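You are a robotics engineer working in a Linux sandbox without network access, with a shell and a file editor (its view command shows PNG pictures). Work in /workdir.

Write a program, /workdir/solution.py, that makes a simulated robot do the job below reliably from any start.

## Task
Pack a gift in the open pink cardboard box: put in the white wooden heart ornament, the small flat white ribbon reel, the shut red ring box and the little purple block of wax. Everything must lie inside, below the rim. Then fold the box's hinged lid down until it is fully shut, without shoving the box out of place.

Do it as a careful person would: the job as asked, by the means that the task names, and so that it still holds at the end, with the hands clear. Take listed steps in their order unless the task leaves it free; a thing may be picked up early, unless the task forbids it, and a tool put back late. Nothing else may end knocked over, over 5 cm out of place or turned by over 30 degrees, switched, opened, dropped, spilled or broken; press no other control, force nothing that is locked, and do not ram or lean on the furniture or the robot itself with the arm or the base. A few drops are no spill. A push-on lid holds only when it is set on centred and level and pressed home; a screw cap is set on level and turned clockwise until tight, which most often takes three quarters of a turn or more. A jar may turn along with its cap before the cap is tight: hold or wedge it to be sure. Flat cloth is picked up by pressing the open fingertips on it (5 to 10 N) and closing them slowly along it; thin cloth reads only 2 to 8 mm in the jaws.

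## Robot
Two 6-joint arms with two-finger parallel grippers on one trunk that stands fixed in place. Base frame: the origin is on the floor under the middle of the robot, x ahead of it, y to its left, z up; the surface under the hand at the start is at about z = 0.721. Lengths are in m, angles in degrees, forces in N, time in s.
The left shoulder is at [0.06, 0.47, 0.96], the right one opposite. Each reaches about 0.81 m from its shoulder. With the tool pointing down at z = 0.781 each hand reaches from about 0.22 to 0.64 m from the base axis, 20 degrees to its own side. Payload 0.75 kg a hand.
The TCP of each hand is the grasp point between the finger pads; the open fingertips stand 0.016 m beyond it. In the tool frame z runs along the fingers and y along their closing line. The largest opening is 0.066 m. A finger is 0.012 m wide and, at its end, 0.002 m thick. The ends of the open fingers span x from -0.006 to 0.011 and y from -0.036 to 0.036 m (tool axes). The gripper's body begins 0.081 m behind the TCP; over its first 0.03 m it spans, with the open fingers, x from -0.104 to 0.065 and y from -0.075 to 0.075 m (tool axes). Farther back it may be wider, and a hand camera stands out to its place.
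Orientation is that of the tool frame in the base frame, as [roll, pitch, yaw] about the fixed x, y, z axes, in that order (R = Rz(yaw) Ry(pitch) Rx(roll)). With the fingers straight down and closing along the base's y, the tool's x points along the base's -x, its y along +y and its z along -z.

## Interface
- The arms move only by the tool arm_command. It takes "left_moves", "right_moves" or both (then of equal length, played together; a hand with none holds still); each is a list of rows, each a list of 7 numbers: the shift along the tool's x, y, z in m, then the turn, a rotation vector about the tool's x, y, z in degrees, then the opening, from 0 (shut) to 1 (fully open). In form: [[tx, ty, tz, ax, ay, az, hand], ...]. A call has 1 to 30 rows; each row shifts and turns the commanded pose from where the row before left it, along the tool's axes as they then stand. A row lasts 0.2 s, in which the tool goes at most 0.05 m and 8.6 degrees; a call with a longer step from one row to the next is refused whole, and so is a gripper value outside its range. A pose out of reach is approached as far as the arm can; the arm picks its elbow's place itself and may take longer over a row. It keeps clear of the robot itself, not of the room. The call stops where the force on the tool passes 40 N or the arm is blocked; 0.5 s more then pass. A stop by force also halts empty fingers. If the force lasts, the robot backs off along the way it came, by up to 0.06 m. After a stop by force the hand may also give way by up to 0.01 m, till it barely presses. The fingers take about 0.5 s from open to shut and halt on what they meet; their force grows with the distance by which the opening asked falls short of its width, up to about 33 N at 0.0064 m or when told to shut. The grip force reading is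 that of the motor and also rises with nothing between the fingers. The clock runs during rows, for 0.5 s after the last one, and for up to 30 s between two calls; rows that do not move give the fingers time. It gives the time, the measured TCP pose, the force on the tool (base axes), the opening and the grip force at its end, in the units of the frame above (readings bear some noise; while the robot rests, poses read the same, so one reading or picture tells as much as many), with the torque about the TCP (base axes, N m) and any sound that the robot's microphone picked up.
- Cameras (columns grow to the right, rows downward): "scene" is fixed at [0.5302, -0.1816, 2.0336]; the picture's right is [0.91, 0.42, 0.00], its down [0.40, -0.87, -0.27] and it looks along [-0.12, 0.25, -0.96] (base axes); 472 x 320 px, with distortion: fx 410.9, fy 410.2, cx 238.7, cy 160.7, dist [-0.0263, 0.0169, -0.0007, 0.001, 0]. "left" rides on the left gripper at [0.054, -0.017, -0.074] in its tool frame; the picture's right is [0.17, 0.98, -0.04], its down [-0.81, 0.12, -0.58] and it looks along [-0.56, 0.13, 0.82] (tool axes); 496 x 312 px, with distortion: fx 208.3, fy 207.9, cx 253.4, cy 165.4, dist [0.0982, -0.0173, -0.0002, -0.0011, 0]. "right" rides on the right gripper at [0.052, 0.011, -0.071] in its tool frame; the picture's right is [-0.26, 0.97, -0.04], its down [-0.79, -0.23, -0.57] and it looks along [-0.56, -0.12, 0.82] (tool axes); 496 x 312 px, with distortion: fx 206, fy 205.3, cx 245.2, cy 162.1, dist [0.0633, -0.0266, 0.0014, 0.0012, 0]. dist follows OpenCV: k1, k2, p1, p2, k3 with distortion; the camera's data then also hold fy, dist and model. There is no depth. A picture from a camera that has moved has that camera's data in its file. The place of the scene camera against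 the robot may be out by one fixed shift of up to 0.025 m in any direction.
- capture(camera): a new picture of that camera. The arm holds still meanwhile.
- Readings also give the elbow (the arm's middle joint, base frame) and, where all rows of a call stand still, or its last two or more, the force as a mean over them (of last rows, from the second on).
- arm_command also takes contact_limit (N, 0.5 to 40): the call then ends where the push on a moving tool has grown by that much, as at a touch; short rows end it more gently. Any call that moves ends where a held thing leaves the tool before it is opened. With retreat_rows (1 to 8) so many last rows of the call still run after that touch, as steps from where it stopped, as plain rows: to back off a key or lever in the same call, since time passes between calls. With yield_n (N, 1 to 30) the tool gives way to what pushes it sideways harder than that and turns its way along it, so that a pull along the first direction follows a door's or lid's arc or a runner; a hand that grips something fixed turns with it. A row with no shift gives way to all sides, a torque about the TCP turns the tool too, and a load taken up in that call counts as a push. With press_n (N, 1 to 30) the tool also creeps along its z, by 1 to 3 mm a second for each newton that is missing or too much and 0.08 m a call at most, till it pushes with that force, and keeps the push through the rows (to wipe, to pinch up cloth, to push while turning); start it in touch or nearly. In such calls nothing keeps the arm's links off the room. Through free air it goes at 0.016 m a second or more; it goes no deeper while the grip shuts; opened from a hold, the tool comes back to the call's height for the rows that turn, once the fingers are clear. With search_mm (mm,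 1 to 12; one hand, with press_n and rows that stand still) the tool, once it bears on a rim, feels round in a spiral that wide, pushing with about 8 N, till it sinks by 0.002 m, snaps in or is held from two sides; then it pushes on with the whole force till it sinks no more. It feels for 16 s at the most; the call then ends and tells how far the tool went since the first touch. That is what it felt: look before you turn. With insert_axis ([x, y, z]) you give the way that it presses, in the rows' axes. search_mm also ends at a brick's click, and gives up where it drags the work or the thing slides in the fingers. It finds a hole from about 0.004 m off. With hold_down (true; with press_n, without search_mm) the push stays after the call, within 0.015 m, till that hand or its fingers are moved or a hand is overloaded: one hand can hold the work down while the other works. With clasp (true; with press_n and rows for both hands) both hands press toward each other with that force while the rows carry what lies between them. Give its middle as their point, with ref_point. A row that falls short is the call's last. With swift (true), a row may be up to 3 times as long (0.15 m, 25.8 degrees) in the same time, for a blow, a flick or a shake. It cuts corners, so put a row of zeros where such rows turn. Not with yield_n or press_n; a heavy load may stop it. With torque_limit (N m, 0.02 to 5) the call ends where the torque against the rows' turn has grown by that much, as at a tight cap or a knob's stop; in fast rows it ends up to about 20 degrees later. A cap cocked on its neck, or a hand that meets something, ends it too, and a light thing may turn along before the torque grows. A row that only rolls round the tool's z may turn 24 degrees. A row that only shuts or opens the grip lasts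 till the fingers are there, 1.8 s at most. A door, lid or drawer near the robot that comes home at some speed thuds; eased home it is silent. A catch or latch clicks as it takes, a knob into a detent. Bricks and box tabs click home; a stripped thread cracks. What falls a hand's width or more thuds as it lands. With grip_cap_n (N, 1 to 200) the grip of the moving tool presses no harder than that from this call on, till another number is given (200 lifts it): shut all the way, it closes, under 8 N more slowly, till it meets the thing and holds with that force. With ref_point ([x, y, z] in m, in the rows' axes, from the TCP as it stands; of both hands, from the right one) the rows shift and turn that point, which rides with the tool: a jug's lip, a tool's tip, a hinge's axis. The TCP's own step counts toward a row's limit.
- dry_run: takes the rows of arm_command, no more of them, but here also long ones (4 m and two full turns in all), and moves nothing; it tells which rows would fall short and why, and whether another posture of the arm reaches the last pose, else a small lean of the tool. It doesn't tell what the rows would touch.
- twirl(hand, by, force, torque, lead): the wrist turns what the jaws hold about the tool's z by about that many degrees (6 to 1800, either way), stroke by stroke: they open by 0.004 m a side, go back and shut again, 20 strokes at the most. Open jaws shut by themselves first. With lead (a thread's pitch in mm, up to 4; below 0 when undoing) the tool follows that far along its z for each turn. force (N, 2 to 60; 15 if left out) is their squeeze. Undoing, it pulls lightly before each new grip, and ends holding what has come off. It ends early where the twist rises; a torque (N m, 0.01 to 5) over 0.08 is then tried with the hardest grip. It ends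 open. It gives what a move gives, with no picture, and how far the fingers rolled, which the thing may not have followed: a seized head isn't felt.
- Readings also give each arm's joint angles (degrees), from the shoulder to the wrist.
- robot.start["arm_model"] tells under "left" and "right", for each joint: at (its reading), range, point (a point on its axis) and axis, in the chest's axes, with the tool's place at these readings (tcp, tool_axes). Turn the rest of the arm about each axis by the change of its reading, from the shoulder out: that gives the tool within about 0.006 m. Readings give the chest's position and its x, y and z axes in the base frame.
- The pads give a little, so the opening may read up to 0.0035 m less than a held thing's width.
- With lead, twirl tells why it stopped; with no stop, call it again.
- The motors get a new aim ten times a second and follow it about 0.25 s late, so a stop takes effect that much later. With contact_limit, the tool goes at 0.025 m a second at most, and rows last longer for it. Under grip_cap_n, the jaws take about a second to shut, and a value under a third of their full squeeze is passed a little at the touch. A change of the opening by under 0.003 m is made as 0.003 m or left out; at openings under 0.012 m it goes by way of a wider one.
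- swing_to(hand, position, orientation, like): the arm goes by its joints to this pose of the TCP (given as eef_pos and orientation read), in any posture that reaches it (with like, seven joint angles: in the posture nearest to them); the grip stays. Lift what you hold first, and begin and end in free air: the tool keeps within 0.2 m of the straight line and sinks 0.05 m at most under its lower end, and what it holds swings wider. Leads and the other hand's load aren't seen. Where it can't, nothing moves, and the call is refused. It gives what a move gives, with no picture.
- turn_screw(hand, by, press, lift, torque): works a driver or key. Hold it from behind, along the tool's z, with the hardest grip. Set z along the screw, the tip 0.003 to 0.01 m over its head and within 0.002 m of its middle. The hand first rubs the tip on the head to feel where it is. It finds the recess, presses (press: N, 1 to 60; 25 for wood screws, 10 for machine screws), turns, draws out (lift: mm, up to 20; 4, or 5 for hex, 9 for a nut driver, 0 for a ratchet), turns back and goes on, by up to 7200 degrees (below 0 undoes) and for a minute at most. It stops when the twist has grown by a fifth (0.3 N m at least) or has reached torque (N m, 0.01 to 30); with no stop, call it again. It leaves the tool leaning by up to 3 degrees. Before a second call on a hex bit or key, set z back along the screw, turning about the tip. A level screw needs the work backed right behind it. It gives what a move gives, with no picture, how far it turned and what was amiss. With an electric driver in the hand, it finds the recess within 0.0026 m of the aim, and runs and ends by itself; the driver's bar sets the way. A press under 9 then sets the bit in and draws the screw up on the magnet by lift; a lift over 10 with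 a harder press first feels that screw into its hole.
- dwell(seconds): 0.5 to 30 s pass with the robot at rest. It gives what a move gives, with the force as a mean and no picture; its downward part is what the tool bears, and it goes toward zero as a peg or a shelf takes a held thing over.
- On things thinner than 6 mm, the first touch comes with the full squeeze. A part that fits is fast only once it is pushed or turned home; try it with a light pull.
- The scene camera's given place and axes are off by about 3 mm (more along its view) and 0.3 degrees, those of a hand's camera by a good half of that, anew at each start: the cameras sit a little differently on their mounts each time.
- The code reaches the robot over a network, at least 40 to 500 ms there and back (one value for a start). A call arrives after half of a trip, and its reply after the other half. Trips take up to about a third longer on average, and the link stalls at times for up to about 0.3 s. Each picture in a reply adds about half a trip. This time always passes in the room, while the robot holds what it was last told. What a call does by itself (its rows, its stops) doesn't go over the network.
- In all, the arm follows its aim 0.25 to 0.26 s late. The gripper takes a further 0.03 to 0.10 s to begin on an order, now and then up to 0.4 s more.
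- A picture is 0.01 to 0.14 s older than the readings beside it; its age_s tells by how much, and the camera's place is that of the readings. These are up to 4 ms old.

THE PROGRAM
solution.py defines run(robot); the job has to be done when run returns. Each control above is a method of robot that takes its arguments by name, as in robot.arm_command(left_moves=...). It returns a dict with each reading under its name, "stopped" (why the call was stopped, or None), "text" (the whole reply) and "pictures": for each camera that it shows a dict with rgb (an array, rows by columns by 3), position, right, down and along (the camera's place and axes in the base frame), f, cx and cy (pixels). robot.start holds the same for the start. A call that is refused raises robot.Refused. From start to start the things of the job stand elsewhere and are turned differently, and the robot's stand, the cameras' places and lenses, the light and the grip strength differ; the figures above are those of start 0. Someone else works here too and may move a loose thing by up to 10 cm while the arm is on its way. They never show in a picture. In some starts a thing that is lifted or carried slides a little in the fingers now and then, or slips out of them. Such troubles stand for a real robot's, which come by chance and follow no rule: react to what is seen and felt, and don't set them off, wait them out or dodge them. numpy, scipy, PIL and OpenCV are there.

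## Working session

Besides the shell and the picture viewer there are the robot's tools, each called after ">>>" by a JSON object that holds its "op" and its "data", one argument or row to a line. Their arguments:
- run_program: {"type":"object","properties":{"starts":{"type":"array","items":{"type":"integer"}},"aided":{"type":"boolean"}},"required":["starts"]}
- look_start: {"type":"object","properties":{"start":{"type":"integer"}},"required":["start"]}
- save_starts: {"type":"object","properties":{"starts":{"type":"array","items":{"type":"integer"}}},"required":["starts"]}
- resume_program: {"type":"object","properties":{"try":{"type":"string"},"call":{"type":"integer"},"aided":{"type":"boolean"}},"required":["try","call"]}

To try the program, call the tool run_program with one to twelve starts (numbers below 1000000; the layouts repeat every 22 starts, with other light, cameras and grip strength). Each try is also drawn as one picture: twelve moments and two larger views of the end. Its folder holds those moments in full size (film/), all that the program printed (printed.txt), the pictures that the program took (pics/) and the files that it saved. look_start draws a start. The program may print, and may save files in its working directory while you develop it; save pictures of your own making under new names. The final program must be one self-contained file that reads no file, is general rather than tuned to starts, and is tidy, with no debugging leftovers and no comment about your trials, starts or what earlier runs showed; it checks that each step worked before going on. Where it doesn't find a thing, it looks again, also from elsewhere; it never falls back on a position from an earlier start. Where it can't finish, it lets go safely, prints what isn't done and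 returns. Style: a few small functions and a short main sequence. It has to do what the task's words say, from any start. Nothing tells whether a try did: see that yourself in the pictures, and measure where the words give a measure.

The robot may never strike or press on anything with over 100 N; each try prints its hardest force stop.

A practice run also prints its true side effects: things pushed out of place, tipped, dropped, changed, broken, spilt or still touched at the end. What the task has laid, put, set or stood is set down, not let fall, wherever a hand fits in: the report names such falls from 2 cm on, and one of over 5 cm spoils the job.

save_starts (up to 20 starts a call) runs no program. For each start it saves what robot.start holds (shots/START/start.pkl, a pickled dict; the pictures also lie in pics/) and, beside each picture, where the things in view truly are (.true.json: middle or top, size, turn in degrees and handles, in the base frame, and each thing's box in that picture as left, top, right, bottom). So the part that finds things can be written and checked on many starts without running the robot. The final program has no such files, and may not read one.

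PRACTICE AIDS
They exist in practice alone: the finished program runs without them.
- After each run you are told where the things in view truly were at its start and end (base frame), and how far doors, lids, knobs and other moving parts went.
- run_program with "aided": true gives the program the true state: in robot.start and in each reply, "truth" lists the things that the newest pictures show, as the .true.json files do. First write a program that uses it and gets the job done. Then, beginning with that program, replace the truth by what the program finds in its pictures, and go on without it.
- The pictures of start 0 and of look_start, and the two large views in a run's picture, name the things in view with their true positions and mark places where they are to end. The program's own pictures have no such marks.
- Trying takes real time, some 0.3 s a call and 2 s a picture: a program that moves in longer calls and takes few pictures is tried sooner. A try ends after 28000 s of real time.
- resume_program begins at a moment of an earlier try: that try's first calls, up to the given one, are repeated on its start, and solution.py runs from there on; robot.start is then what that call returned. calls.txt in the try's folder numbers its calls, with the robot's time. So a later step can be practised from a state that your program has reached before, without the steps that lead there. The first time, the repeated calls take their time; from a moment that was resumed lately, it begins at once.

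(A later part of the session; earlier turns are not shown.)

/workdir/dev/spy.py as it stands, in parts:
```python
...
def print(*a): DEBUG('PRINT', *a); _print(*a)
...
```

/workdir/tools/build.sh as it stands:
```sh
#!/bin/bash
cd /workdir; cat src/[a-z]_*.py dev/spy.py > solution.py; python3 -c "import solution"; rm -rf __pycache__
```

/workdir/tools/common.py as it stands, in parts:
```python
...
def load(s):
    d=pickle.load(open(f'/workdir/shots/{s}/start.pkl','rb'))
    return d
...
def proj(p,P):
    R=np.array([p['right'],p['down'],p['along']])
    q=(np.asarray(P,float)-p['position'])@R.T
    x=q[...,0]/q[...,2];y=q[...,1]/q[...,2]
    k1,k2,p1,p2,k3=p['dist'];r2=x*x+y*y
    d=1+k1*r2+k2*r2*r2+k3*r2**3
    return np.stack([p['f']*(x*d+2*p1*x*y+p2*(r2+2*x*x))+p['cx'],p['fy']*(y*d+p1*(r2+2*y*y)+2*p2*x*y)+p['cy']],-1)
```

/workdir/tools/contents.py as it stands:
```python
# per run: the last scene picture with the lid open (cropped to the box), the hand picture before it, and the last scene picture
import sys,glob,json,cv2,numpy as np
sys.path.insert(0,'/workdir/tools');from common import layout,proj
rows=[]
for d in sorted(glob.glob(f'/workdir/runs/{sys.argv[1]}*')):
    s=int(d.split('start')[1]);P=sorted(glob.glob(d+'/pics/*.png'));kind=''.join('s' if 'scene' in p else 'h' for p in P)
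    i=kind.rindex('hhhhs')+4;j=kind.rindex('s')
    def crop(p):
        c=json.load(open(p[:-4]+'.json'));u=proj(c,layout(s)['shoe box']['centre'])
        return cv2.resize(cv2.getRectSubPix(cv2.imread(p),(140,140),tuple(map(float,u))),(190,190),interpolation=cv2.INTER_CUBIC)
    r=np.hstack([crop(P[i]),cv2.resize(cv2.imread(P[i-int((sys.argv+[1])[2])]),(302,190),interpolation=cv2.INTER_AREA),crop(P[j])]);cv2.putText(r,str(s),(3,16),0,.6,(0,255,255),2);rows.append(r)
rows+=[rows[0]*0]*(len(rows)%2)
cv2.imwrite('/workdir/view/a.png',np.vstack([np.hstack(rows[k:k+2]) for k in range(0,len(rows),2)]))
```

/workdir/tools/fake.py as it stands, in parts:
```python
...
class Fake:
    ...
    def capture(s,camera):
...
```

View /workdir/runs/050_start458/film.png

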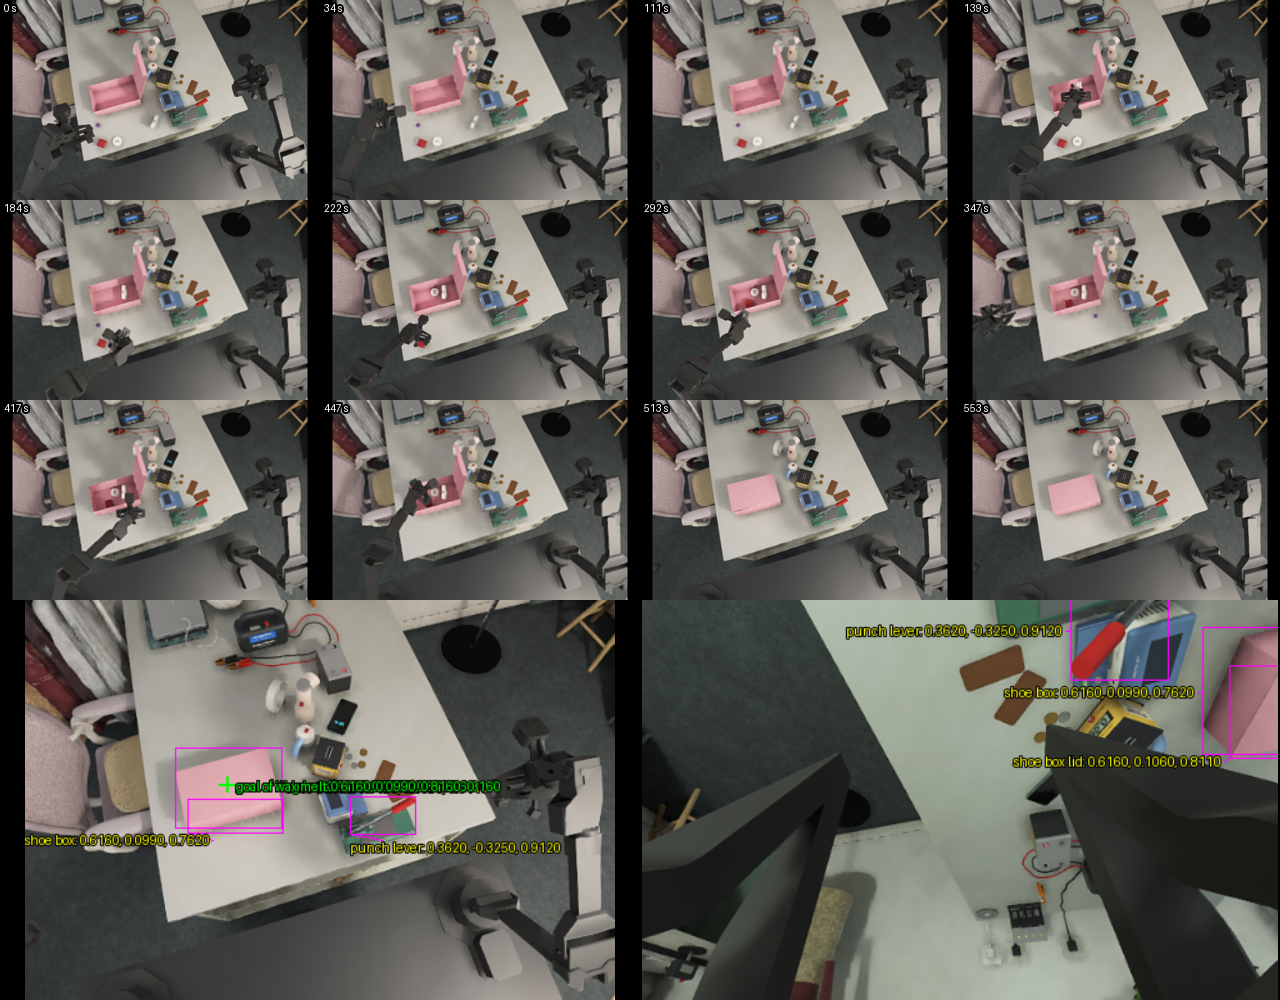

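```bash
cd /workdir; cmp solution.py /tmp/final_v3.py && cat > solution.py <<'E'
def run(robot):
    r = robot.start
    print("stopped:", r.get("stopped"), [l for l in r["text"].split("\n") if l.startswith("stop")])
    for s in ("left", "right"):
        print(s, r.get(s + "_eef_pos"), r.get(s + "_force"), r.get(s + "_joint angles"))
E
```

```text
(no output)
```

>>> {"op": "resume_program", "data": {
  "try": "050_start458",
  "call": 208
}}

```text
start 458: the program ran to its end; ended at 491 s after 0 calls; force stops 0; side effects: shoe box lid is still touched; picture: runs/051_start458/film.png
truly, at the start (base frame, m): heart ornament middle [0.377, -0.095, 0.756], turned -40.0 degrees; shoe box middle [0.615, 0.099, 0.762], turned 180.0 degrees; ribbon reel middle [0.333, 0.159, 0.722], turned 64.0 degrees; ring box middle [0.344, 0.25, 0.725], turned 145.0 degrees; wax melt middle [0.466, 0.254, 0.722], turned 136.0 degrees; shoe box lid middle [0.615, -0.078, 0.959], turned to 101.9 degrees (shut 0.0, open 105.0); punch lever middle [0.362, -0.325, 0.912], turned to -0.0 degrees (shut 0.0, open 35.0); punch ram middle [0.361, -0.277, 0.803], slid to -0.0 (shut 0.0, open 0.016)
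truly, at the end (base frame, m): heart ornament middle [0.619, 0.039, 0.76], turned -14.0 degrees; shoe box middle [0.615, 0.099, 0.762], turned 180.0 degrees; ribbon reel middle [0.655, 0.101, 0.726], turned -13.0 degrees; ring box middle [0.579, 0.15, 0.729], turned -1.0 degrees; wax melt middle [0.641, 0.158, 0.726], turned 93.0 degrees; shoe box lid middle [0.615, -0.035, 0.962], turned to 85.6 degrees (shut 0.0, open 105.0); label printer lid middle [0.486, -0.215, 0.784], turned to -0.0 degrees (shut 0.0, open 105.0); counting money box lid middle [0.635, -0.237, 0.799], turned to -0.0 degrees (shut 0.0, open 105.0); ring box lid middle [0.579, 0.15, 0.75], turned to -0.0 degrees (shut 0.0, open 105.0); counting money box middle [0.635, -0.237, 0.755], turned -34.0 degrees; bobble remover middle [0.727, -0.169, 0.75], turned 43.0 degrees; punch lever middle [0.362, -0.325, 0.912], turned to -0.0 degrees (shut 0.0, open 35.0); steamer filler cap middle [0.849, -0.217, 0.886], turned 46.0 degrees; label printer middle [0.486, -0.241, 0.746], turned 1.0 degrees; coin middle [0.605, -0.322, 0.716], turned 15.0 degrees; leather punch press middle [0.362, -0.314, 0.775], turned 1.0 degrees
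truly, parts that move: shoe box lid turns from 0 (shut) to 105 (open) degrees: 101.9 at the start, 85.6 to 101.9 on the way, 85.6 at the end; punch lever turns from 0 (shut) to 35 (open) degrees: -0 at the start, -0 to -0 on the way, -0 at the end; punch ram slides from 0 (shut) to 16 (open) mm: -0 at the start, -0 to -0 on the way, -0 at the end; ring box lid turns from 0 (shut) to 105 (open) degrees: -0 at the start, -0 to -0 on the way, -0 at the end; label printer lid turns from 0 (shut) to 105 (open) degrees: -0 at the start, -0 to -0 on the way, -0 at the end; counting money box lid turns from 0 (shut) to 105 (open) degrees: -0 at the start, -0 to -0 on the way, -0 at the end; left armrest turns from 0 (shut) to 90 (open) degrees: -0 at the start, -0 to -0 on the way, -0 at the end
stopped: None []
left [0.2551, 0.485, 1.1933] [1.0, -1.8, -8.8] [-6.4, -30.0, 0.0, 91.9, 2.1, 109.6, -1.8]
right [0.559, -0.0453, 1.025] [-19.4, -14.3, -2.3] [33.5, 31.3, 0.0, 68.6, 44.1, 34.5, -44.7]
```

>>> {"op": "resume_program", "data": {
  "try": "048_start446",
  "call": 160
}}

```text
start 446: the program ran to its end; ended at 402 s after 0 calls; force stops 0; side effects: none; picture: runs/052_start446/film.png
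truly, at the start (base frame, m): heart ornament middle [0.696, -0.197, 0.768], turned -151.0 degrees; shoe box middle [0.606, 0.147, 0.774], turned 164.0 degrees; ribbon reel middle [0.41, 0.03, 0.734], turned 61.0 degrees; ring box middle [0.434, -0.058, 0.737], turned 177.0 degrees; wax melt middle [0.592, -0.168, 0.734], turned 46.0 degrees; shoe box lid middle [0.56, -0.013, 0.973], turned to 97.7 degrees (shut 0.0, open 105.0)
truly, at the end (base frame, m): heart ornament middle [0.572, 0.067, 0.772], turned 118.0 degrees; shoe box middle [0.605, 0.146, 0.774], turned 164.0 degrees; ribbon reel middle [0.644, 0.145, 0.738], turned 24.0 degrees; ring box middle [0.666, 0.217, 0.741], turned -169.0 degrees; wax melt middle [0.592, -0.168, 0.734], turned 46.0 degrees; shoe box lid middle [0.559, -0.014, 0.973], turned to 97.7 degrees (shut 0.0, open 105.0); label printer lid middle [0.806, -0.215, 0.796], turned to -0.0 degrees (shut 0.0, open 105.0); label printer middle [0.824, -0.234, 0.758], turned 43.0 degrees; leather punch press middle [0.782, -0.372, 0.787], turned 43.0 degrees; counting money box middle [0.898, -0.101, 0.767], turned 65.0 degrees; counting money box lid middle [0.898, -0.101, 0.811], turned to -0.0 degrees (shut 0.0, open 105.0); punch lever middle [0.789, -0.38, 0.924], turned to -0.0 degrees (shut 0.0, open 35.0); coin middle [0.934, -0.208, 0.728], turned 19.0 degrees; coin middle [0.967, -0.205, 0.728], turned -166.0 degrees; coin middle [0.98, -0.179, 0.728], turned 118.0 degrees; ring box lid middle [0.666, 0.217, 0.762], turned to -0.0 degrees (shut 0.0, open 105.0)
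truly, parts that move: shoe box lid turns from 0 (shut) to 105 (open) degrees: 97.7 at the start, 97.7 to 97.7 on the way, 97.7 at the end; ring box lid turns from 0 (shut) to 105 (open) degrees: -0 at the start, -0 to -0 on the way, -0 at the end; punch lever turns from 0 (shut) to 35 (open) degrees: -0 at the start, -0 to -0 on the way, -0 at the end; punch ram slides from 0 (shut) to 16 (open) mm: -0 at the start, -0 to -0 on the way, -0 at the end; label printer lid turns from 0 (shut) to 105 (open) degrees: -0 at the start, -0 to -0 on the way, -0 at the end; counting money box lid turns from 0 (shut) to 105 (open) degrees: -0 at the start, -0 to -0 on the way, -0 at the end; left armrest turns from 0 (shut) to 90 (open) degrees: -0 at the start, -0 to -0 on the way, -0 at the end; cordless clothes steamer power slides from 0 (shut) to 14 (open) mm: 0 at the start, 0 to 0 on the way, 0 at the end
stopped: None []
left [0.2666, 0.4899, 1.1934] [1.4, -1.8, -9.5] [-4.5, -29.5, 0.0, 91.9, -1.0, 106.9, -2.0]
right [0.5915, -0.165, 0.7447] [-7.4, -4.8, 4.9] [28.0, 56.7, 0.0, 61.6, 8.4, 43.0, -27.8]
```

```bash
cd /workdir; bash tools/build.sh
```

```text
(no output)
```

>>> {"op": "run_program", "data": {
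  "starts": [446,458],
  "aided": true
}}

```text
start 446: the program ran to its end; ended at 605 s after 252 calls; force stops 0; side effects: none; picture: runs/053_start446/film.png
truly, at the start (base frame, m): heart ornament middle [0.696, -0.197, 0.768], turned -151.0 degrees; shoe box middle [0.606, 0.147, 0.774], turned 164.0 degrees; ribbon reel middle [0.41, 0.03, 0.734], turned 61.0 degrees; ring box middle [0.434, -0.058, 0.737], turned 177.0 degrees; wax melt middle [0.592, -0.168, 0.734], turned 46.0 degrees; shoe box lid middle [0.56, -0.013, 0.973], turned to 97.7 degrees (shut 0.0, open 105.0)
truly, at the end (base frame, m): shoe box middle [0.605, 0.144, 0.774], turned 163.0 degrees; shoe box lid middle [0.607, 0.151, 0.823], turned to -0.0 degrees (shut 0.0, open 105.0)
truly, parts that move: shoe box lid turns from 0 (shut) to 105 (open) degrees: 97.7 at the start, -0 to 97.7 on the way, -0 at the end; ring box lid turns from 0 (shut) to 105 (open) degrees: -0 at the start, -0 to -0 on the way, -0 at the end; punch lever turns from 0 (shut) to 35 (open) degrees: -0 at the start, -0 to -0 on the way, -0 at the end; label printer lid turns from 0 (shut) to 105 (open) degrees: -0 at the start, -0 to -0 on the way, -0 at the end; punch ram slides from 0 (shut) to 16 (open) mm: -0 at the start, -0 to -0 on the way, -0 at the end; counting money box lid turns from 0 (shut) to 105 (open) degrees: -0 at the start, -0 to -0 on the way, -0 at the end; label printer power button slides from 0 (shut) to 3 (open) mm: -0 at the start, -0 to -0 on the way, -0 at the end; label printer print button slides from 0 (shut) to 3 (open) mm: -0 at the start, -0 to -0 on the way, -0 at the end

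start 458: the program ran to its end; ended at 443 s after 186 calls; force stops 2, the hardest at 40 N; side effects: none; picture: runs/053_start458/film.png
truly, at the start (base frame, m): heart ornament middle [0.377, -0.095, 0.756], turned -40.0 degrees; shoe box middle [0.615, 0.099, 0.762], turned 180.0 degrees; ribbon reel middle [0.333, 0.159, 0.722], turned 64.0 degrees; ring box middle [0.344, 0.25, 0.725], turned 145.0 degrees; wax melt middle [0.466, 0.254, 0.722], turned 136.0 degrees; shoe box lid middle [0.615, -0.078, 0.959], turned to 101.9 degrees (shut 0.0, open 105.0); punch lever middle [0.362, -0.325, 0.912], turned to -0.0 degrees (shut 0.0, open 35.0); punch ram middle [0.361, -0.277, 0.803], slid to -0.0 (shut 0.0, open 0.016)
truly, at the end (base frame, m): shoe box middle [0.616, 0.099, 0.762], turned 180.0 degrees; shoe box lid middle [0.616, 0.106, 0.811], turned to -0.0 degrees (shut 0.0, open 105.0); punch lever middle [0.362, -0.325, 0.912], turned to -0.0 degrees (shut 0.0, open 35.0)
truly, parts that move: shoe box lid turns from 0 (shut) to 105 (open) degrees: 101.9 at the start, -0 to 101.9 on the way, -0 at the end; punch lever turns from 0 (shut) to 35 (open) degrees: -0 at the start, -0 to -0 on the way, -0 at the end; punch ram slides from 0 (shut) to 16 (open) mm: -0 at the start, -0 to -0 on the way, -0 at the end; ring box lid turns from 0 (shut) to 105 (open) degrees: -0 at the start, -0 to -0 on the way, -0 at the end; label printer lid turns from 0 (shut) to 105 (open) degrees: -0 at the start, -0 to -0 on the way, -0 at the end; counting money box lid turns from 0 (shut) to 105 (open) degrees: -0 at the start, -0 to -0 on the way, -0 at the end; label printer print button slides from 0 (shut) to 3 (open) mm: -0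 at the start, -0 to -0 on the way, -0 at the end; bobble remover power slides from 0 (shut) to 14 (open) mm: -0 at the start, -0 to -0 on the way, -0 at the end
```

```bash
cd /workdir; cp /tmp/final_v3.py solution.py; python3 tools/brief.py 053; python3 - <<'E'
import pickle,glob,numpy as np
for d in sorted(glob.glob('runs/053*')):
    L=pickle.load(open(d+'/log.pkl','rb'))
    print(d)
    for i,(n,kw,r) in enumerate(L):
        if r.get('stopped'):
            s='left' if 'left_moves' in kw else 'right'
            for j in (i-1,i,i+1):
                q=L[j][2]
                print(j,L[j][0],s,q.get('stopped'),q.get(s+'_eef_pos'),q.get(s+'_force'),q.get(s+'_joint angles'))
E
```

```text
053_start446 hear/r40(0.4,0.4) hear/l20(0.1,0.2) reel/l30(0.2,0.1) ring/l40(0.5,0.2) wax/r20(0.1,0.2) wax/l10(0.1,0.2) g97.5 >97.9 g97.5 >97.7 Sr[108.74__7._] T84 T59 T3 g3 >4.2 g4.5 >3.5 Sl[14.48_0._] T1. <244 ['click']>.. g0 >0.5 g0 >-0.2 calls 252
053_start458 hear/l40(0.3,0.3) reel/l10(0.1,0.4) <81 stopped in row 7 (left hand): the force on the tool passed its limit a> <82 stopped in row 10 (left hand): the force on the tool passed its limit > ring/l40(0.3,0.2) wax/l30(0.2,0.3) g100 >102.0 g100 >97.8 Sr[108.81__7._] T83 T57 T3 g0 >3.3 g3 >2.7 Sl[13.69_0._] T1 <178 ['click']>.. g0 >0.4 g0 >-0.1 calls 186
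runs/053_start446
runs/053_start458
80 arm_command left None [0.5764, 0.1505, 0.8529] [-29.9, 21.5, -2.2] [33.2, 57.3, 0.0, 36.8, -4.4, 79.3, -147.4]
81 arm_command left stopped in row 7 (left hand): the force on the tool passed its limit at 40 N (the readings are from after the stop); the commanded pose is now the measured one [0.5766, 0.1502, 0.8593] [-28.4, 18.7, -1.9] [33.3, 56.5, 0.0, 37.1, -4.6, 79.2, -147.2]
82 arm_command left stopped in row 10 (left hand): the force on the tool passed its limit at 40 N (the readings are from after the stop); the commanded pose is now the measured one [0.5819, 0.1495, 0.8722] [-5.4, 3.9, -1.0] [33.0, 55.0, 0.0, 37.7, -4.7, 77.9, -147.4]
81 arm_command left stopped in row 7 (left hand): the force on the tool passed its limit at 40 N (the readings are from after the stop); the commanded pose is now the measured one [0.5766, 0.1502, 0.8593] [-28.4, 18.7, -1.9] [33.3, 56.5, 0.0, 37.1, -4.6, 79.2, -147.2]
82 arm_command left stopped in row 10 (left hand): the force on the tool passed its limit at 40 N (the readings are from after the stop); the commanded pose is now the measured one [0.5819, 0.1495, 0.8722] [-5.4, 3.9, -1.0] [33.0, 55.0, 0.0, 37.7, -4.7, 77.9, -147.4]
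83 arm_command left None [0.5788, 0.1503, 0.8649] [-7.9, 4.6, -1.1] [33.0, 55.0, 0.0, 39.2, -4.4, 77.2, -147.4]
```

```bash
cd /workdir; md5sum solution.py /tmp/final_v3.py; grep -c DEBUG solution.py
```

```text
349226ddf6fc85c298013df2ca4b24ac  solution.py
349226ddf6fc85c298013df2ca4b24ac  /tmp/final_v3.py
0
```

>>> {"op": "run_program", "data": {
  "starts": [70001,70002,70003,70004,70005,70006,70007,70008,70009,70010]
}}

```text
start 70001: the program ran to its end; ended at 436 s after 190 calls; force stops 0; side effects: none; picture: runs/054_start70001/film.png
truly, at the start (base frame, m): heart ornament middle [0.313, -0.206, 0.766], turned 82.0 degrees; shoe box middle [0.583, -0.049, 0.772], turned 4.0 degrees; ribbon reel middle [0.328, -0.037, 0.731], turned -72.0 degrees; ring box middle [0.313, 0.078, 0.734], turned -17.0 degrees; wax melt middle [0.366, -0.097, 0.731], turned 90.0 degrees; shoe box lid middle [0.569, 0.124, 0.969], turned to 100.6 degrees (shut 0.0, open 105.0); punch lever middle [0.317, -0.439, 0.922], turned to -0.0 degrees (shut 0.0, open 35.0); punch ram middle [0.319, -0.39, 0.812], slid to -0.0 (shut 0.0, open 0.016)
truly, at the end (base frame, m): shoe box middle [0.583, -0.049, 0.772], turned 4.0 degrees; ribbon reel middle [0.619, -0.05, 0.735], turned -170.0 degrees; ring box middle [0.613, -0.123, 0.738], turned -100.0 degrees; wax melt middle [0.554, -0.113, 0.735], turned -176.0 degrees; shoe box lid middle [0.583, -0.056, 0.821], turned to -0.0 degrees (shut 0.0, open 105.0); punch lever middle [0.317, -0.439, 0.922], turned to -0.0 degrees (shut 0.0, open 35.0); punch ram middle [0.319, -0.39, 0.812], slid to -0.0 (shut 0.0, open 0.016)
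truly, parts that move: shoe box lid turns from 0 (shut) to 105 (open) degrees: 100.6 at the start, -0 to 100.7 on the way, -0 at the end; punch lever turns from 0 (shut) to 35 (open) degrees: -0 at the start, -0 to -0 on the way, -0 at the end; punch ram slides from 0 (shut) to 16 (open) mm: -0 at the start, -0 to -0 on the way, -0 at the end; ring box lid turns from 0 (shut) to 105 (open) degrees: -0 at the start, -0 to -0 on the way, -0 at the end; label printer lid turns from 0 (shut) to 105 (open) degrees: -0 at the start, -0 to -0 on the way, -0 at the end; counting money box lid turns from 0 (shut) to 105 (open) degrees: -0 at the start, -0 to -0 on the way, -0 at the end; bobble remover power slides from 0 (shut) to 14 (open) mm: -0 at the start, -0 to -0 on the way, -0 at the end; cordless clothes steamer power slides from 0 (shut) to 14 (open) mm: 0 at the start, 0 to 0 on the way, 0 at the end

start 70002: the program ran to its end; ended at 438 s after 189 calls; force stops 0; side effects: none; picture: runs/054_start70002/film.png
truly, at the start (base frame, m): heart ornament middle [0.328, -0.323, 0.758], turned 64.0 degrees; shoe box middle [0.572, 0.026, 0.764], turned -19.0 degrees; ribbon reel middle [0.344, -0.2, 0.723], turned 17.0 degrees; ring box middle [0.336, 0.091, 0.726], turned -21.0 degrees; wax melt middle [0.321, -0.052, 0.723], turned 52.0 degrees; shoe box lid middle [0.626, 0.183, 0.963], turned to 97.5 degrees (shut 0.0, open 105.0); punch lever middle [0.399, -0.516, 0.914], turned to -0.0 degrees (shut 0.0, open 35.0)
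truly, at the end (base frame, m): shoe box middle [0.572, 0.023, 0.764], turned -19.0 degrees; shoe box lid middle [0.57, 0.017, 0.813], turned to -0.0 degrees (shut 0.0, open 105.0); punch lever middle [0.399, -0.516, 0.914], turned to -0.0 degrees (shut 0.0, open 35.0); punch ram middle [0.388, -0.469, 0.805], slid to -0.0 (shut 0.0, open 0.016)
truly, parts that move: shoe box lid turns from 0 (shut) to 105 (open) degrees: 97.5 at the start, -0 to 97.7 on the way, -0 at the end; punch lever turns from 0 (shut) to 35 (open) degrees: -0 at the start, -0 to -0 on the way, -0 at the end; ring box lid turns from 0 (shut) to 105 (open) degrees: -0 at the start, -0 to -0 on the way, -0 at the end; label printer lid turns from 0 (shut) to 105 (open) degrees: -0 at the start, -0 to -0 on the way, -0 at the end; counting money box lid turns from 0 (shut) to 105 (open) degrees: -0 at the start, -0 to -0 on the way, -0 at the end; label printer power button slides from 0 (shut) to 3 (open) mm: -0 at the start, -0 to -0 on the way, -0 at the end; label printer print button slides from 0 (shut) to 3 (open) mm: -0 at the start, -0 to -0 on the way, -0 at the end; counting money box clear button slides from 0 (shut) to 3 (open) mm: -0 at the start, -0 to -0 on the way, -0 at the end

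start 70003: the program ran to its end; ended at 515 s after 188 calls; force stops 0; side effects: none; picture: runs/054_start70003/film.png
truly, at the start (base frame, m): heart ornament middle [0.388, -0.209, 0.76], turned 98.0 degrees; shoe box middle [0.517, -0.033, 0.766], turned 16.0 degrees; ribbon reel middle [0.331, 0.071, 0.726], turned -47.0 degrees; wax melt middle [0.301, -0.036, 0.726], turned 67.0 degrees; shoe box lid middle [0.466, 0.145, 0.961], turned to 105.0 degrees (shut 0.0, open 105.0); punch lever middle [0.3, -0.437, 0.916], turned to -0.0 degrees (shut 0.0, open 35.0); punch ram middle [0.302, -0.388, 0.807], slid to -0.0 (shut 0.0, open 0.016)
truly, at the end (base frame, m): heart ornament middle [0.495, 0.037, 0.764], turned -153.0 degrees; shoe box middle [0.517, -0.032, 0.766], turned 16.0 degrees; ribbon reel middle [0.552, -0.024, 0.73], turned -29.0 degrees; ring box middle [0.574, -0.102, 0.733], turned -104.0 degrees; shoe box lid middle [0.519, -0.039, 0.815], turned to -0.0 degrees (shut 0.0, open 105.0); punch lever middle [0.3, -0.437, 0.916], turned to -0.0 degrees (shut 0.0, open 35.0)
truly, parts that move: shoe box lid turns from 0 (shut) to 105 (open) degrees: 105 at the start, -0 to 105 on the way, -0 at the end; punch lever turns from 0 (shut) to 35 (open) degrees: -0 at the start, -0 to -0 on the way, -0 at the end; punch ram slides from 0 (shut) to 16 (open) mm: -0 at the start, -0 to -0 on the way, -0 at the end; ring box lid turns from 0 (shut) to 105 (open) degrees: -0 at the start, -0 to -0 on the way, -0 at the end; label printer lid turns from 0 (shut) to 105 (open) degrees: -0 at the start, -0 to -0 on the way, -0 at the end; counting money box lid turns from 0 (shut) to 105 (open) degrees: -0 at the start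, -0 to -0 on the way, -0 at the end; label printer print button slides from 0 (shut) to 3 (open) mm: -0 at the start, -0 to -0 on the way, -0 at the end; bobble remover power slides from 0 (shut) to 14 (open) mm: -0 at the start, -0 to -0 on the way, -0 at the end

start 70004: the program ran to its end; ended at 438 s after 187 calls; force stops 0; side effects: none; picture: runs/054_start70004/film.png
truly, at the start (base frame, m): heart ornament middle [0.322, -0.046, 0.763], turned -33.0 degrees; shoe box middle [0.645, 0.192, 0.769], turned 164.0 degrees; ribbon reel middle [0.294, 0.062, 0.728], turned 72.0 degrees; ring box middle [0.426, 0.257, 0.731], turned 92.0 degrees; wax melt middle [0.308, 0.285, 0.728], turned -173.0 degrees; shoe box lid middle [0.599, 0.032, 0.967], turned to 98.0 degrees (shut 0.0, open 105.0); punch lever middle [0.34, -0.246, 0.919], turned to -0.0 degrees (shut 0.0, open 35.0)
truly, at the end (base frame, m): shoe box middle [0.647, 0.192, 0.769], turned 163.0 degrees; shoe box lid middle [0.649, 0.198, 0.818], turned to -0.0 degrees (shut 0.0, open 105.0); punch lever middle [0.34, -0.246, 0.919], turned to -0.0 degrees (shut 0.0, open 35.0)
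truly, parts that move: shoe box lid turns from 0 (shut) to 105 (open) degrees: 98 at the start, -0 to 98 on the way, -0 at the end; punch lever turns from 0 (shut) to 35 (open) degrees: -0 at the start, -0 to -0 on the way, -0 at the end; punch ram slides from 0 (shut) to 16 (open) mm: -0 at the start, -0 to -0 on the way, -0 at the end; ring box lid turns from 0 (shut) to 105 (open) degrees: -0 at the start, -0 to -0 on the way, -0 at the end; label printer lid turns from 0 (shut) to 105 (open) degrees: -0 at the start, -0 to -0 on the way, -0 at the end; counting money box lid turns from 0 (shut) to 105 (open) degrees: -0 at the start, -0 to -0 on the way, -0 at the end; label printer print button slides from 0 (shut) to 3 (open) mm: -0 at the start, -0 to -0 on the way, -0 at the end; label printer power button slides from 0 (shut) to 3 (open) mm: -0 at the start, -0 to -0 on the way, -0 at the end

start 70005: the program ran to its end; ended at 674 s after 283 calls; force stops 0; side effects: none; picture: runs/054_start70005/film.png
truly, at the start (base frame, m): heart ornament middle [0.675, -0.159, 0.761], turned -116.0 degrees; shoe box middle [0.651, 0.133, 0.767], turned 152.0 degrees; ribbon reel middle [0.609, -0.132, 0.727], turned 39.0 degrees; ring box middle [0.472, -0.031, 0.73], turned -174.0 degrees; wax melt middle [0.433, 0.155, 0.727], turned -154.0 degrees; shoe box lid middle [0.564, -0.031, 0.962], turned to 105.0 degrees (shut 0.0, open 105.0)
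truly, at the end (base frame, m): shoe box middle [0.653, 0.132, 0.767], turned 152.0 degrees; shoe box lid middle [0.656, 0.138, 0.816], turned to -0.0 degrees (shut 0.0, open 105.0)
truly, parts that move: shoe box lid turns from 0 (shut) to 105 (open) degrees: 105 at the start, 0 to 105 on the way, -0 at the end; ring box lid turns from 0 (shut) to 105 (open) degrees: -0 at the start, -0 to -0 on the way, -0 at the end; punch lever turns from 0 (shut) to 35 (open) degrees: -0 at the start, -0 to -0 on the way, -0 at the end; punch ram slides from 0 (shut) to 16 (open) mm: -0 at the start, -0 to -0 on the way, -0 at the end; label printer lid turns from 0 (shut) to 105 (open) degrees: -0 at the start, -0 to -0 on the way, -0 at the end; label printer print button slides from 0 (shut) to 3 (open) mm: -0 at the start, -0 to -0 on the way, -0 at the end; counting money box lid turns from 0 (shut) to 105 (open) degrees: -0 at the start, -0 to -0 on the way, -0 at the end; left armrest turns from 0 (shut) to 90 (open) degrees: -0 at the start, -0 to -0 on the way, -0 at the end

start 70006: the program ran to its end; ended at 663 s after 280 calls; force stops 0; side effects: none; picture: runs/054_start70006/film.png
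truly, at the start (base frame, m): heart ornament middle [0.637, -0.179, 0.767], turned -173.0 degrees; shoe box middle [0.578, 0.15, 0.773], turned 160.0 degrees; ribbon reel middle [0.529, -0.142, 0.732], turned 165.0 degrees; ring box middle [0.461, -0.027, 0.735], turned -93.0 degrees; wax melt middle [0.407, 0.019, 0.732], turned 145.0 degrees; shoe box lid middle [0.516, -0.025, 0.967], turned to 105.0 degrees (shut 0.0, open 105.0)
truly, at the end (base frame, m): shoe box middle [0.641, 0.195, 0.773], turned 156.0 degrees; shoe box lid middle [0.644, 0.202, 0.822], turned to -0.0 degrees (shut 0.0, open 105.0)
truly, parts that move: shoe box lid turns from 0 (shut) to 105 (open) degrees: 105 at the start, -0 to 105 on the way, -0 at the end; ring box lid turns from 0 (shut) to 105 (open) degrees: -0 at the start, -0 to -0 on the way, -0 at the end; punch lever turns from 0 (shut) to 35 (open) degrees: -0 at the start, -0 to -0 on the way, -0 at the end; label printer lid turns from 0 (shut) to 105 (open) degrees: -0 at the start, -0 to -0 on the way, -0 at the end; counting money box lid turns from 0 (shut) to 105 (open) degrees: -0 at the start, -0 to -0 on the way, -0 at the end; punch ram slides from 0 (shut) to 16 (open) mm: -0 at the start, -0 to -0 on the way, -0 at the end; label printer print button slides from 0 (shut) to 3 (open) mm: -0 at the start, -0 to -0 on the way, -0 at the end; label printer power button slides from 0 (shut) to 3 (open) mm: -0 at the start, -0 to -0 on the way, -0 at the end
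Trouble: the box has moved

start 70007: the program ran to its end; ended at 490 s after 192 calls; force stops 0; side effects: none; picture: runs/054_start70007/film.png
truly, at the start (base frame, m): heart ornament middle [0.304, -0.205, 0.754], turned -34.0 degrees; shoe box middle [0.566, 0.026, 0.76], turned -140.0 degrees; ribbon reel middle [0.284, -0.124, 0.719], turned -13.0 degrees; ring box middle [0.306, 0.006, 0.722], turned 65.0 degrees; wax melt middle [0.29, 0.141, 0.719], turned -40.0 degrees; shoe box lid middle [0.685, -0.116, 0.955], turned to 105.0 degrees (shut 0.0, open 105.0); punch lever middle [0.326, -0.447, 0.91], turned to -0.0 degrees (shut 0.0, open 35.0)
truly, at the end (base frame, m): shoe box middle [0.568, 0.024, 0.76], turned -140.0 degrees; shoe box lid middle [0.563, 0.029, 0.809], turned to -0.0 degrees (shut 0.0, open 105.0); punch lever middle [0.326, -0.447, 0.91], turned to -0.0 degrees (shut 0.0, open 35.0); punch ram middle [0.327, -0.399, 0.801], slid to -0.0 (shut 0.0, open 0.016)
truly, parts that move: shoe box lid turns from 0 (shut) to 105 (open) degrees: 105 at the start, -0 to 105 on the way, -0 at the end; punch lever turns from 0 (shut) to 35 (open) degrees: -0 at the start, -0 to -0 on the way, -0 at the end; punch ram slides from 0 (shut) to 16 (open) mm: -0 at the start, -0 to -0 on the way, -0 at the end; ring box lid turns from 0 (shut) to 105 (open) degrees: -0 at the start, -0 to -0 on the way, -0 at the end; counting money box lid turns from 0 (shut) to 105 (open) degrees: -0 at the start, -0 to -0 on the way, -0 at the end; label printer lid turns from 0 (shut) to 105 (open) degrees: -0 at the start, -0 to -0 on the way, -0 at the end; label printer print button slides from 0 (shut) to 3 (open) mm: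 -0 at the start, -0 to -0 on the way, -0 at the end; bobble remover power slides from 0 (shut) to 14 (open) mm: 0 at the start, 0 to 0 on the way, 0 at the end

start 70008: the program ran to its end; ended at 512 s after 203 calls; force stops 0; side effects: none; picture: runs/054_start70008/film.png
truly, at the start (base frame, m): heart ornament middle [0.548, 0.078, 0.757], turned -125.0 degrees; shoe box middle [0.448, 0.37, 0.763], turned -81.0 degrees; ribbon reel middle [0.404, 0.036, 0.723], turned 15.0 degrees; ring box middle [0.338, 0.092, 0.726], turned -55.0 degrees; wax melt middle [0.246, 0.199, 0.723], turned 41.0 degrees; shoe box lid middle [0.631, 0.398, 0.958], turned to 105.0 degrees (shut 0.0, open 105.0)
truly, at the end (base frame, m): shoe box middle [0.451, 0.368, 0.763], turned -83.0 degrees; shoe box lid middle [0.444, 0.367, 0.812], turned to -0.0 degrees (shut 0.0, open 105.0)
truly, parts that move: shoe box lid turns from 0 (shut) to 105 (open) degrees: 105 at the start, 0 to 105 on the way, -0 at the end; counting money box lid turns from 0 (shut) to 105 (open) degrees: -0 at the start, -0 to -0 on the way, -0 at the end; label printer lid turns from 0 (shut) to 105 (open) degrees: -0 at the start, -0 to -0 on the way, -0 at the end; ring box lid turns from 0 (shut) to 105 (open) degrees: -0 at the start, -0 to -0 on the way, -0 at the end; bobble remover power slides from 0 (shut) to 14 (open) mm: -0 at the start, -0 to -0 on the way, -0 at the end; punch lever turns from 0 (shut) to 35 (open) degrees: -0 at the start, -0 to -0 on the way, -0 at the end; punch ram slides from 0 (shut) to 16 (open) mm: -0 at the start, -0 to -0 on the way, -0 at the end; label printer print button slides from 0 (shut) to 3 (open) mm: -0 at the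 start, -0 to -0 on the way, -0 at the end
Trouble: the reel is not where it was

start 70009: the program ran to its end; ended at 513 s after 202 calls; force stops 0; side effects: none; picture: runs/054_start70009/film.png
truly, at the start (base frame, m): heart ornament middle [0.363, -0.282, 0.759], turned 25.0 degrees; shoe box middle [0.513, 0.028, 0.765], turned -16.0 degrees; ribbon reel middle [0.44, -0.176, 0.724], turned 29.0 degrees; ring box middle [0.306, -0.105, 0.727], turned -155.0 degrees; wax melt middle [0.353, 0.059, 0.724], turned 158.0 degrees; shoe box lid middle [0.56, 0.196, 0.962], turned to 100.5 degrees (shut 0.0, open 105.0); punch lever middle [0.304, -0.492, 0.915], turned to -0.0 degrees (shut 0.0, open 35.0); punch ram middle [0.309, -0.444, 0.805], slid to -0.0 (shut 0.0, open 0.016); label printer lid middle [0.44, -0.397, 0.787], turned to -0.0 degrees (shut 0.0, open 105.0); leather punch press middle [0.305, -0.481, 0.778], turned -6.0 degrees; label printer middle [0.437, -0.424, 0.748], turned -6.0 degrees
truly, at the end (base frame, m): shoe box middle [0.514, 0.029, 0.765], turned -16.0 degrees; shoe box lid middle [0.512, 0.022, 0.814], turned to -0.0 degrees (shut 0.0, open 105.0); punch lever middle [0.304, -0.492, 0.915], turned to -0.0 degrees (shut 0.0, open 35.0); punch ram middle [0.309, -0.444, 0.805], slid to -0.0 (shut 0.0, open 0.016); leather punch press middle [0.305, -0.481, 0.778], turned -6.0 degrees; label printer lid middle [0.44, -0.397, 0.787], turned to -0.0 degrees (shut 0.0, open 105.0)
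truly, parts that move: shoe box lid turns from 0 (shut) to 105 (open) degrees: 100.5 at the start, -0 to 100.5 on the way, -0 at the end; punch lever turns from 0 (shut) to 35 (open) degrees: -0 at the start, -0 to -0 on the way, -0 at the end; punch ram slides from 0 (shut) to 16 (open) mm: -0 at the start, -0 to -0 on the way, -0 at the end; label printer lid turns from 0 (shut) to 105 (open) degrees: -0 at the start, -0 to -0 on the way, -0 at the end; ring box lid turns from 0 (shut) to 105 (open) degrees: -0 at the start, -0 to -0 on the way, -0 at the end; counting money box lid turns from 0 (shut) to 105 (open) degrees: -0 at the start, -0 to -0 on the way, -0 at the end; bobble remover power slides from 0 (shut) to 14 (open) mm: -0 at the start, -0 to -0 on the way, -0 at the end; cordless clothes steamer power slides from 0 (shut) to 14 (open) mm: 0 at the start, 0 to 0 on the way, 0 at the end

start 70010: the program ran to its end; ended at 3025 s after 863 calls; force stops 0; side effects: wood heart on the floor; picture: runs/054_start70010/film.png
truly, at the start (base frame, m): heart ornament middle [0.696, -0.197, 0.768], turned -151.0 degrees; shoe box middle [0.606, 0.147, 0.774], turned 164.0 degrees; ribbon reel middle [0.41, 0.03, 0.734], turned 61.0 degrees; ring box middle [0.434, -0.058, 0.737], turned 177.0 degrees; wax melt middle [0.592, -0.168, 0.734], turned 46.0 degrees; shoe box lid middle [0.56, -0.013, 0.973], turned to 97.7 degrees (shut 0.0, open 105.0)
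truly, at the end (base frame, m): shoe box middle [0.607, 0.146, 0.774], turned 164.0 degrees; ribbon reel middle [0.637, 0.212, 0.738], turned 145.0 degrees; ring box middle [0.623, 0.052, 0.741], turned 139.0 degrees; wax melt middle [0.64, 0.125, 0.738], turned -42.0 degrees; shoe box lid middle [0.561, -0.014, 0.973], turned to 97.8 degrees (shut 0.0, open 105.0)
truly, parts that move: shoe box lid turns from 0 (shut) to 105 (open) degrees: 97.7 at the start, 97.7 to 97.8 on the way, 97.8 at the end; ring box lid turns from 0 (shut) to 105 (open) degrees: -0 at the start, -0 to 0.1 on the way, -0 at the end; counting money box lid turns from 0 (shut) to 105 (open) degrees: -0 at the start, -0 to -0 on the way, -0 at the end; punch lever turns from 0 (shut) to 35 (open) degrees: -0 at the start, -0 to -0 on the way, -0 at the end; punch ram slides from 0 (shut) to 16 (open) mm: -0 at the start, -0 to -0 on the way, -0 at the end; label printer lid turns from 0 (shut) to 105 (open) degrees: -0 at the start, -0 to -0 on the way, -0 at the end; label printer print button slides from 0 (shut) to 3 (open) mm: -0 at the start, -0 to -0 on the way, -0 at the end; left armrest turns from 0 (shut) to 90 (open) degrees: -0 at the start, -0 to -0 on the way, -0 at the end
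Trouble: the heart slipped out of the fingers
Trouble: the ring box is not where it was
Trouble: not packed: heart
Trouble: not packed: heart
Trouble: not packed: heart
Trouble: not packed: heart
Trouble: not packed: heart
Trouble: not packed: heart
Trouble: not packed: heart
Trouble: not packed: heart
Trouble: not packed: heart
Trouble: not packed: heart
Trouble: not packed: heart
Trouble: not packed: heart
Not done: the lid is open, and these are not known to be packed: heart
```

```bash
cd /workdir; export OMP_NUM_THREADS=1; python3 tools/contents.py '054_start7000'; cp view/a.png view/c3.png
awk 'NR>33 && NR<75 {printf "%s:%s%s ", $1, substr($4,1,1), $2}' runs/054_start70010/calls.txt; echo; ls runs/054_start70010/pics | grep png | head -40 | tr '\n' ' ' | sed 's/.png//g;s/_scene/S/g;s/_left/L/g;s/_right/R/g'; echo
python3 - <<'E'
import sys,glob,json,cv2,numpy as np
sys.path.insert(0,'tools');from common import layout,proj
T=[]
for d,n in (('runs/054_start70010',10),('runs/054_start70006',10)):
  P=sorted(glob.glob(d+'/pics/*scene*.png'))
  for p in P[1:n+1]:
    c=json.load(open(p[:-4]+'.json'));u=proj(c,[0.5,0,0.766])
    t=cv2.getRectSubPix(cv2.imread(p),(280,250),tuple(map(float,u)));cv2.putText(t,d[-2:]+':'+p.split('/')[-1][:3],(3,16),0,.6,(0,255,255),2);T.append(t)
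cv2.imwrite('view/b.png',np.vstack([np.hstack(T[k:k+5]) for k in range(0,len(T),5)]))
E
```

```text
34:a114.6 35:c114.8 36:c115.4 37:a117.9 38:c118.1 39:c118.8 40:a121.0 41:a123.6 42:a125.7 43:a129.8 44:a131.6 45:a136.4 46:s137.3 47:a139.4 48:c139.7 49:a146.0 50:c146.2 51:a151.1 52:c151.3 53:a156.7 54:c156.9 55:a161.6 56:c161.8 57:a169.0 58:a169.9 59:a177.1 60:c177.3 61:a180.8 62:c181.0 63:a186.5 64:c186.7 65:a194.2 66:a197.1 67:c197.3 68:a231.5 69:a236.5 70:c236.7 71:a240.8 72:c241.0 73:a243.9 74:c244.1 
000L 000R 000S 006S 008L 011L 015R 017R 022L 024L 027L 031L 035R 038R 040R 043R 046S 047R 049S 050R 061S 063L 066L 068L 071L 076R 078R 081R 085R 089L 091L 094L 096L 100R 102R 104R 107R 111S 112L 114S 
```

View /workdir/view/c3.png

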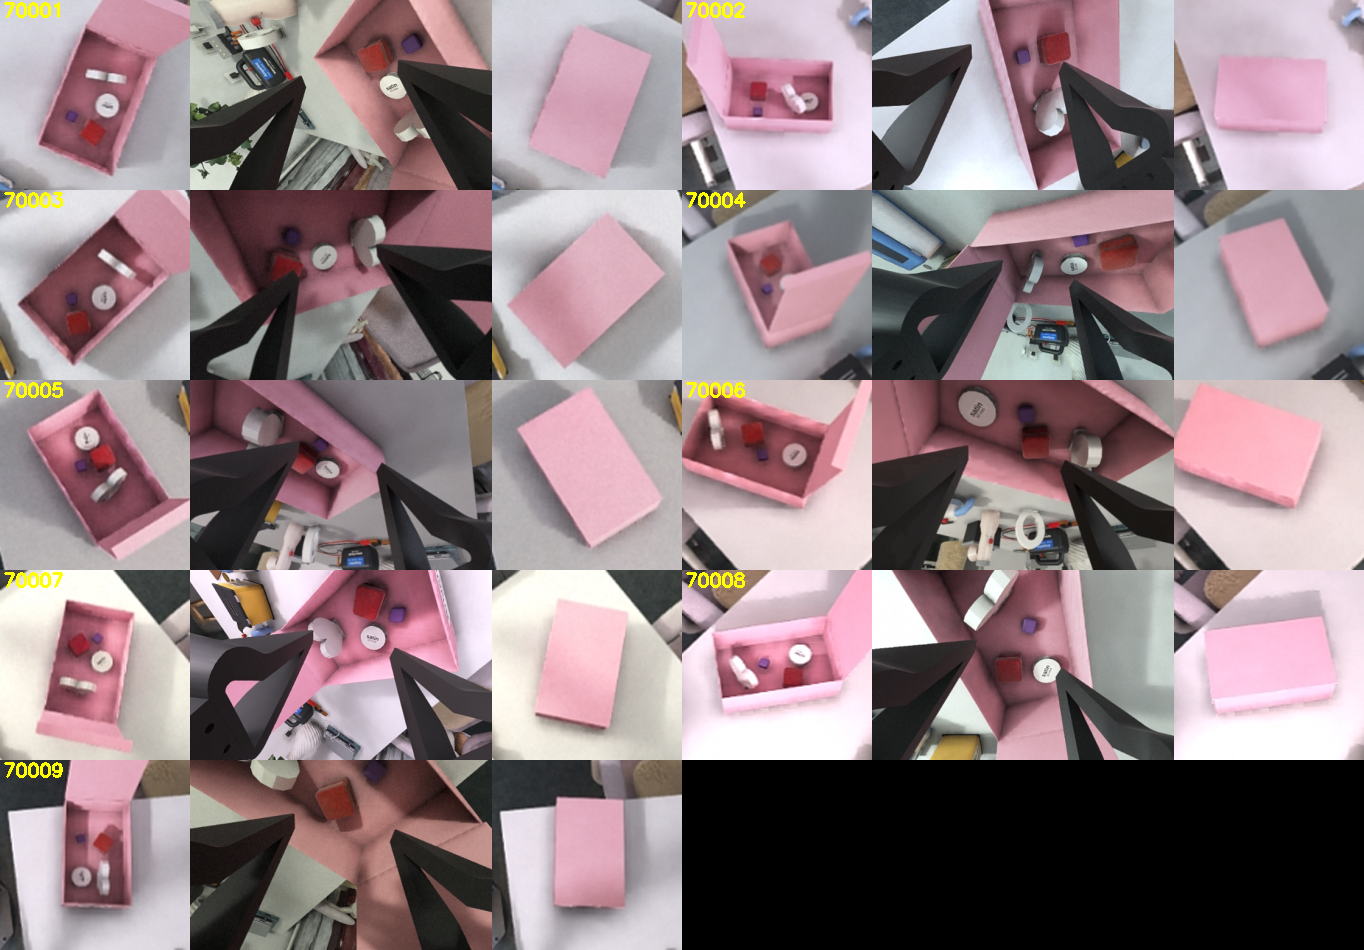

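View /workdir/view/b.png

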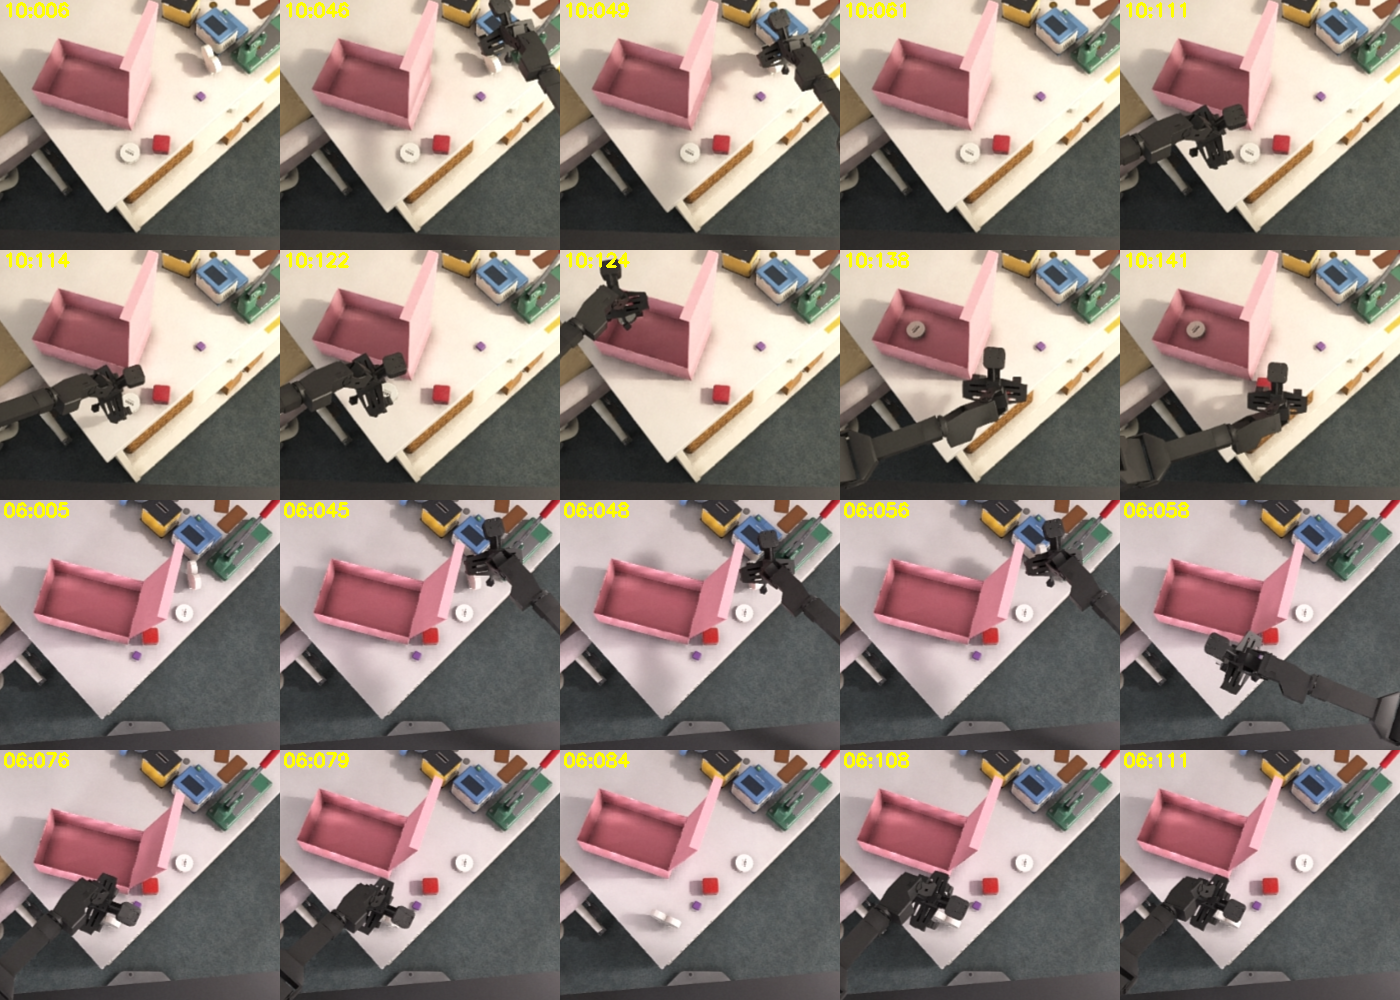

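```bash
cd /workdir; cmp solution.py /tmp/final_v3.py && cat > solution.py <<'E'
def run(robot):
    r = robot.start
    print("stopped:", r.get("stopped"), [l for l in r["text"].split("\n") if "heard" in l])
    print(*[r.get("right_" + k) for k in ("eef_pos", "orientation", "grip_width", "grasp_force", "joint angles")])
    for c in ("right", "scene", "right", "scene"):
        print([(t["centre"], t["tilt"]) for t in robot.capture(camera=c)["truth"] if "heart" in t["name"]])
E
```

```text
(no output)
```

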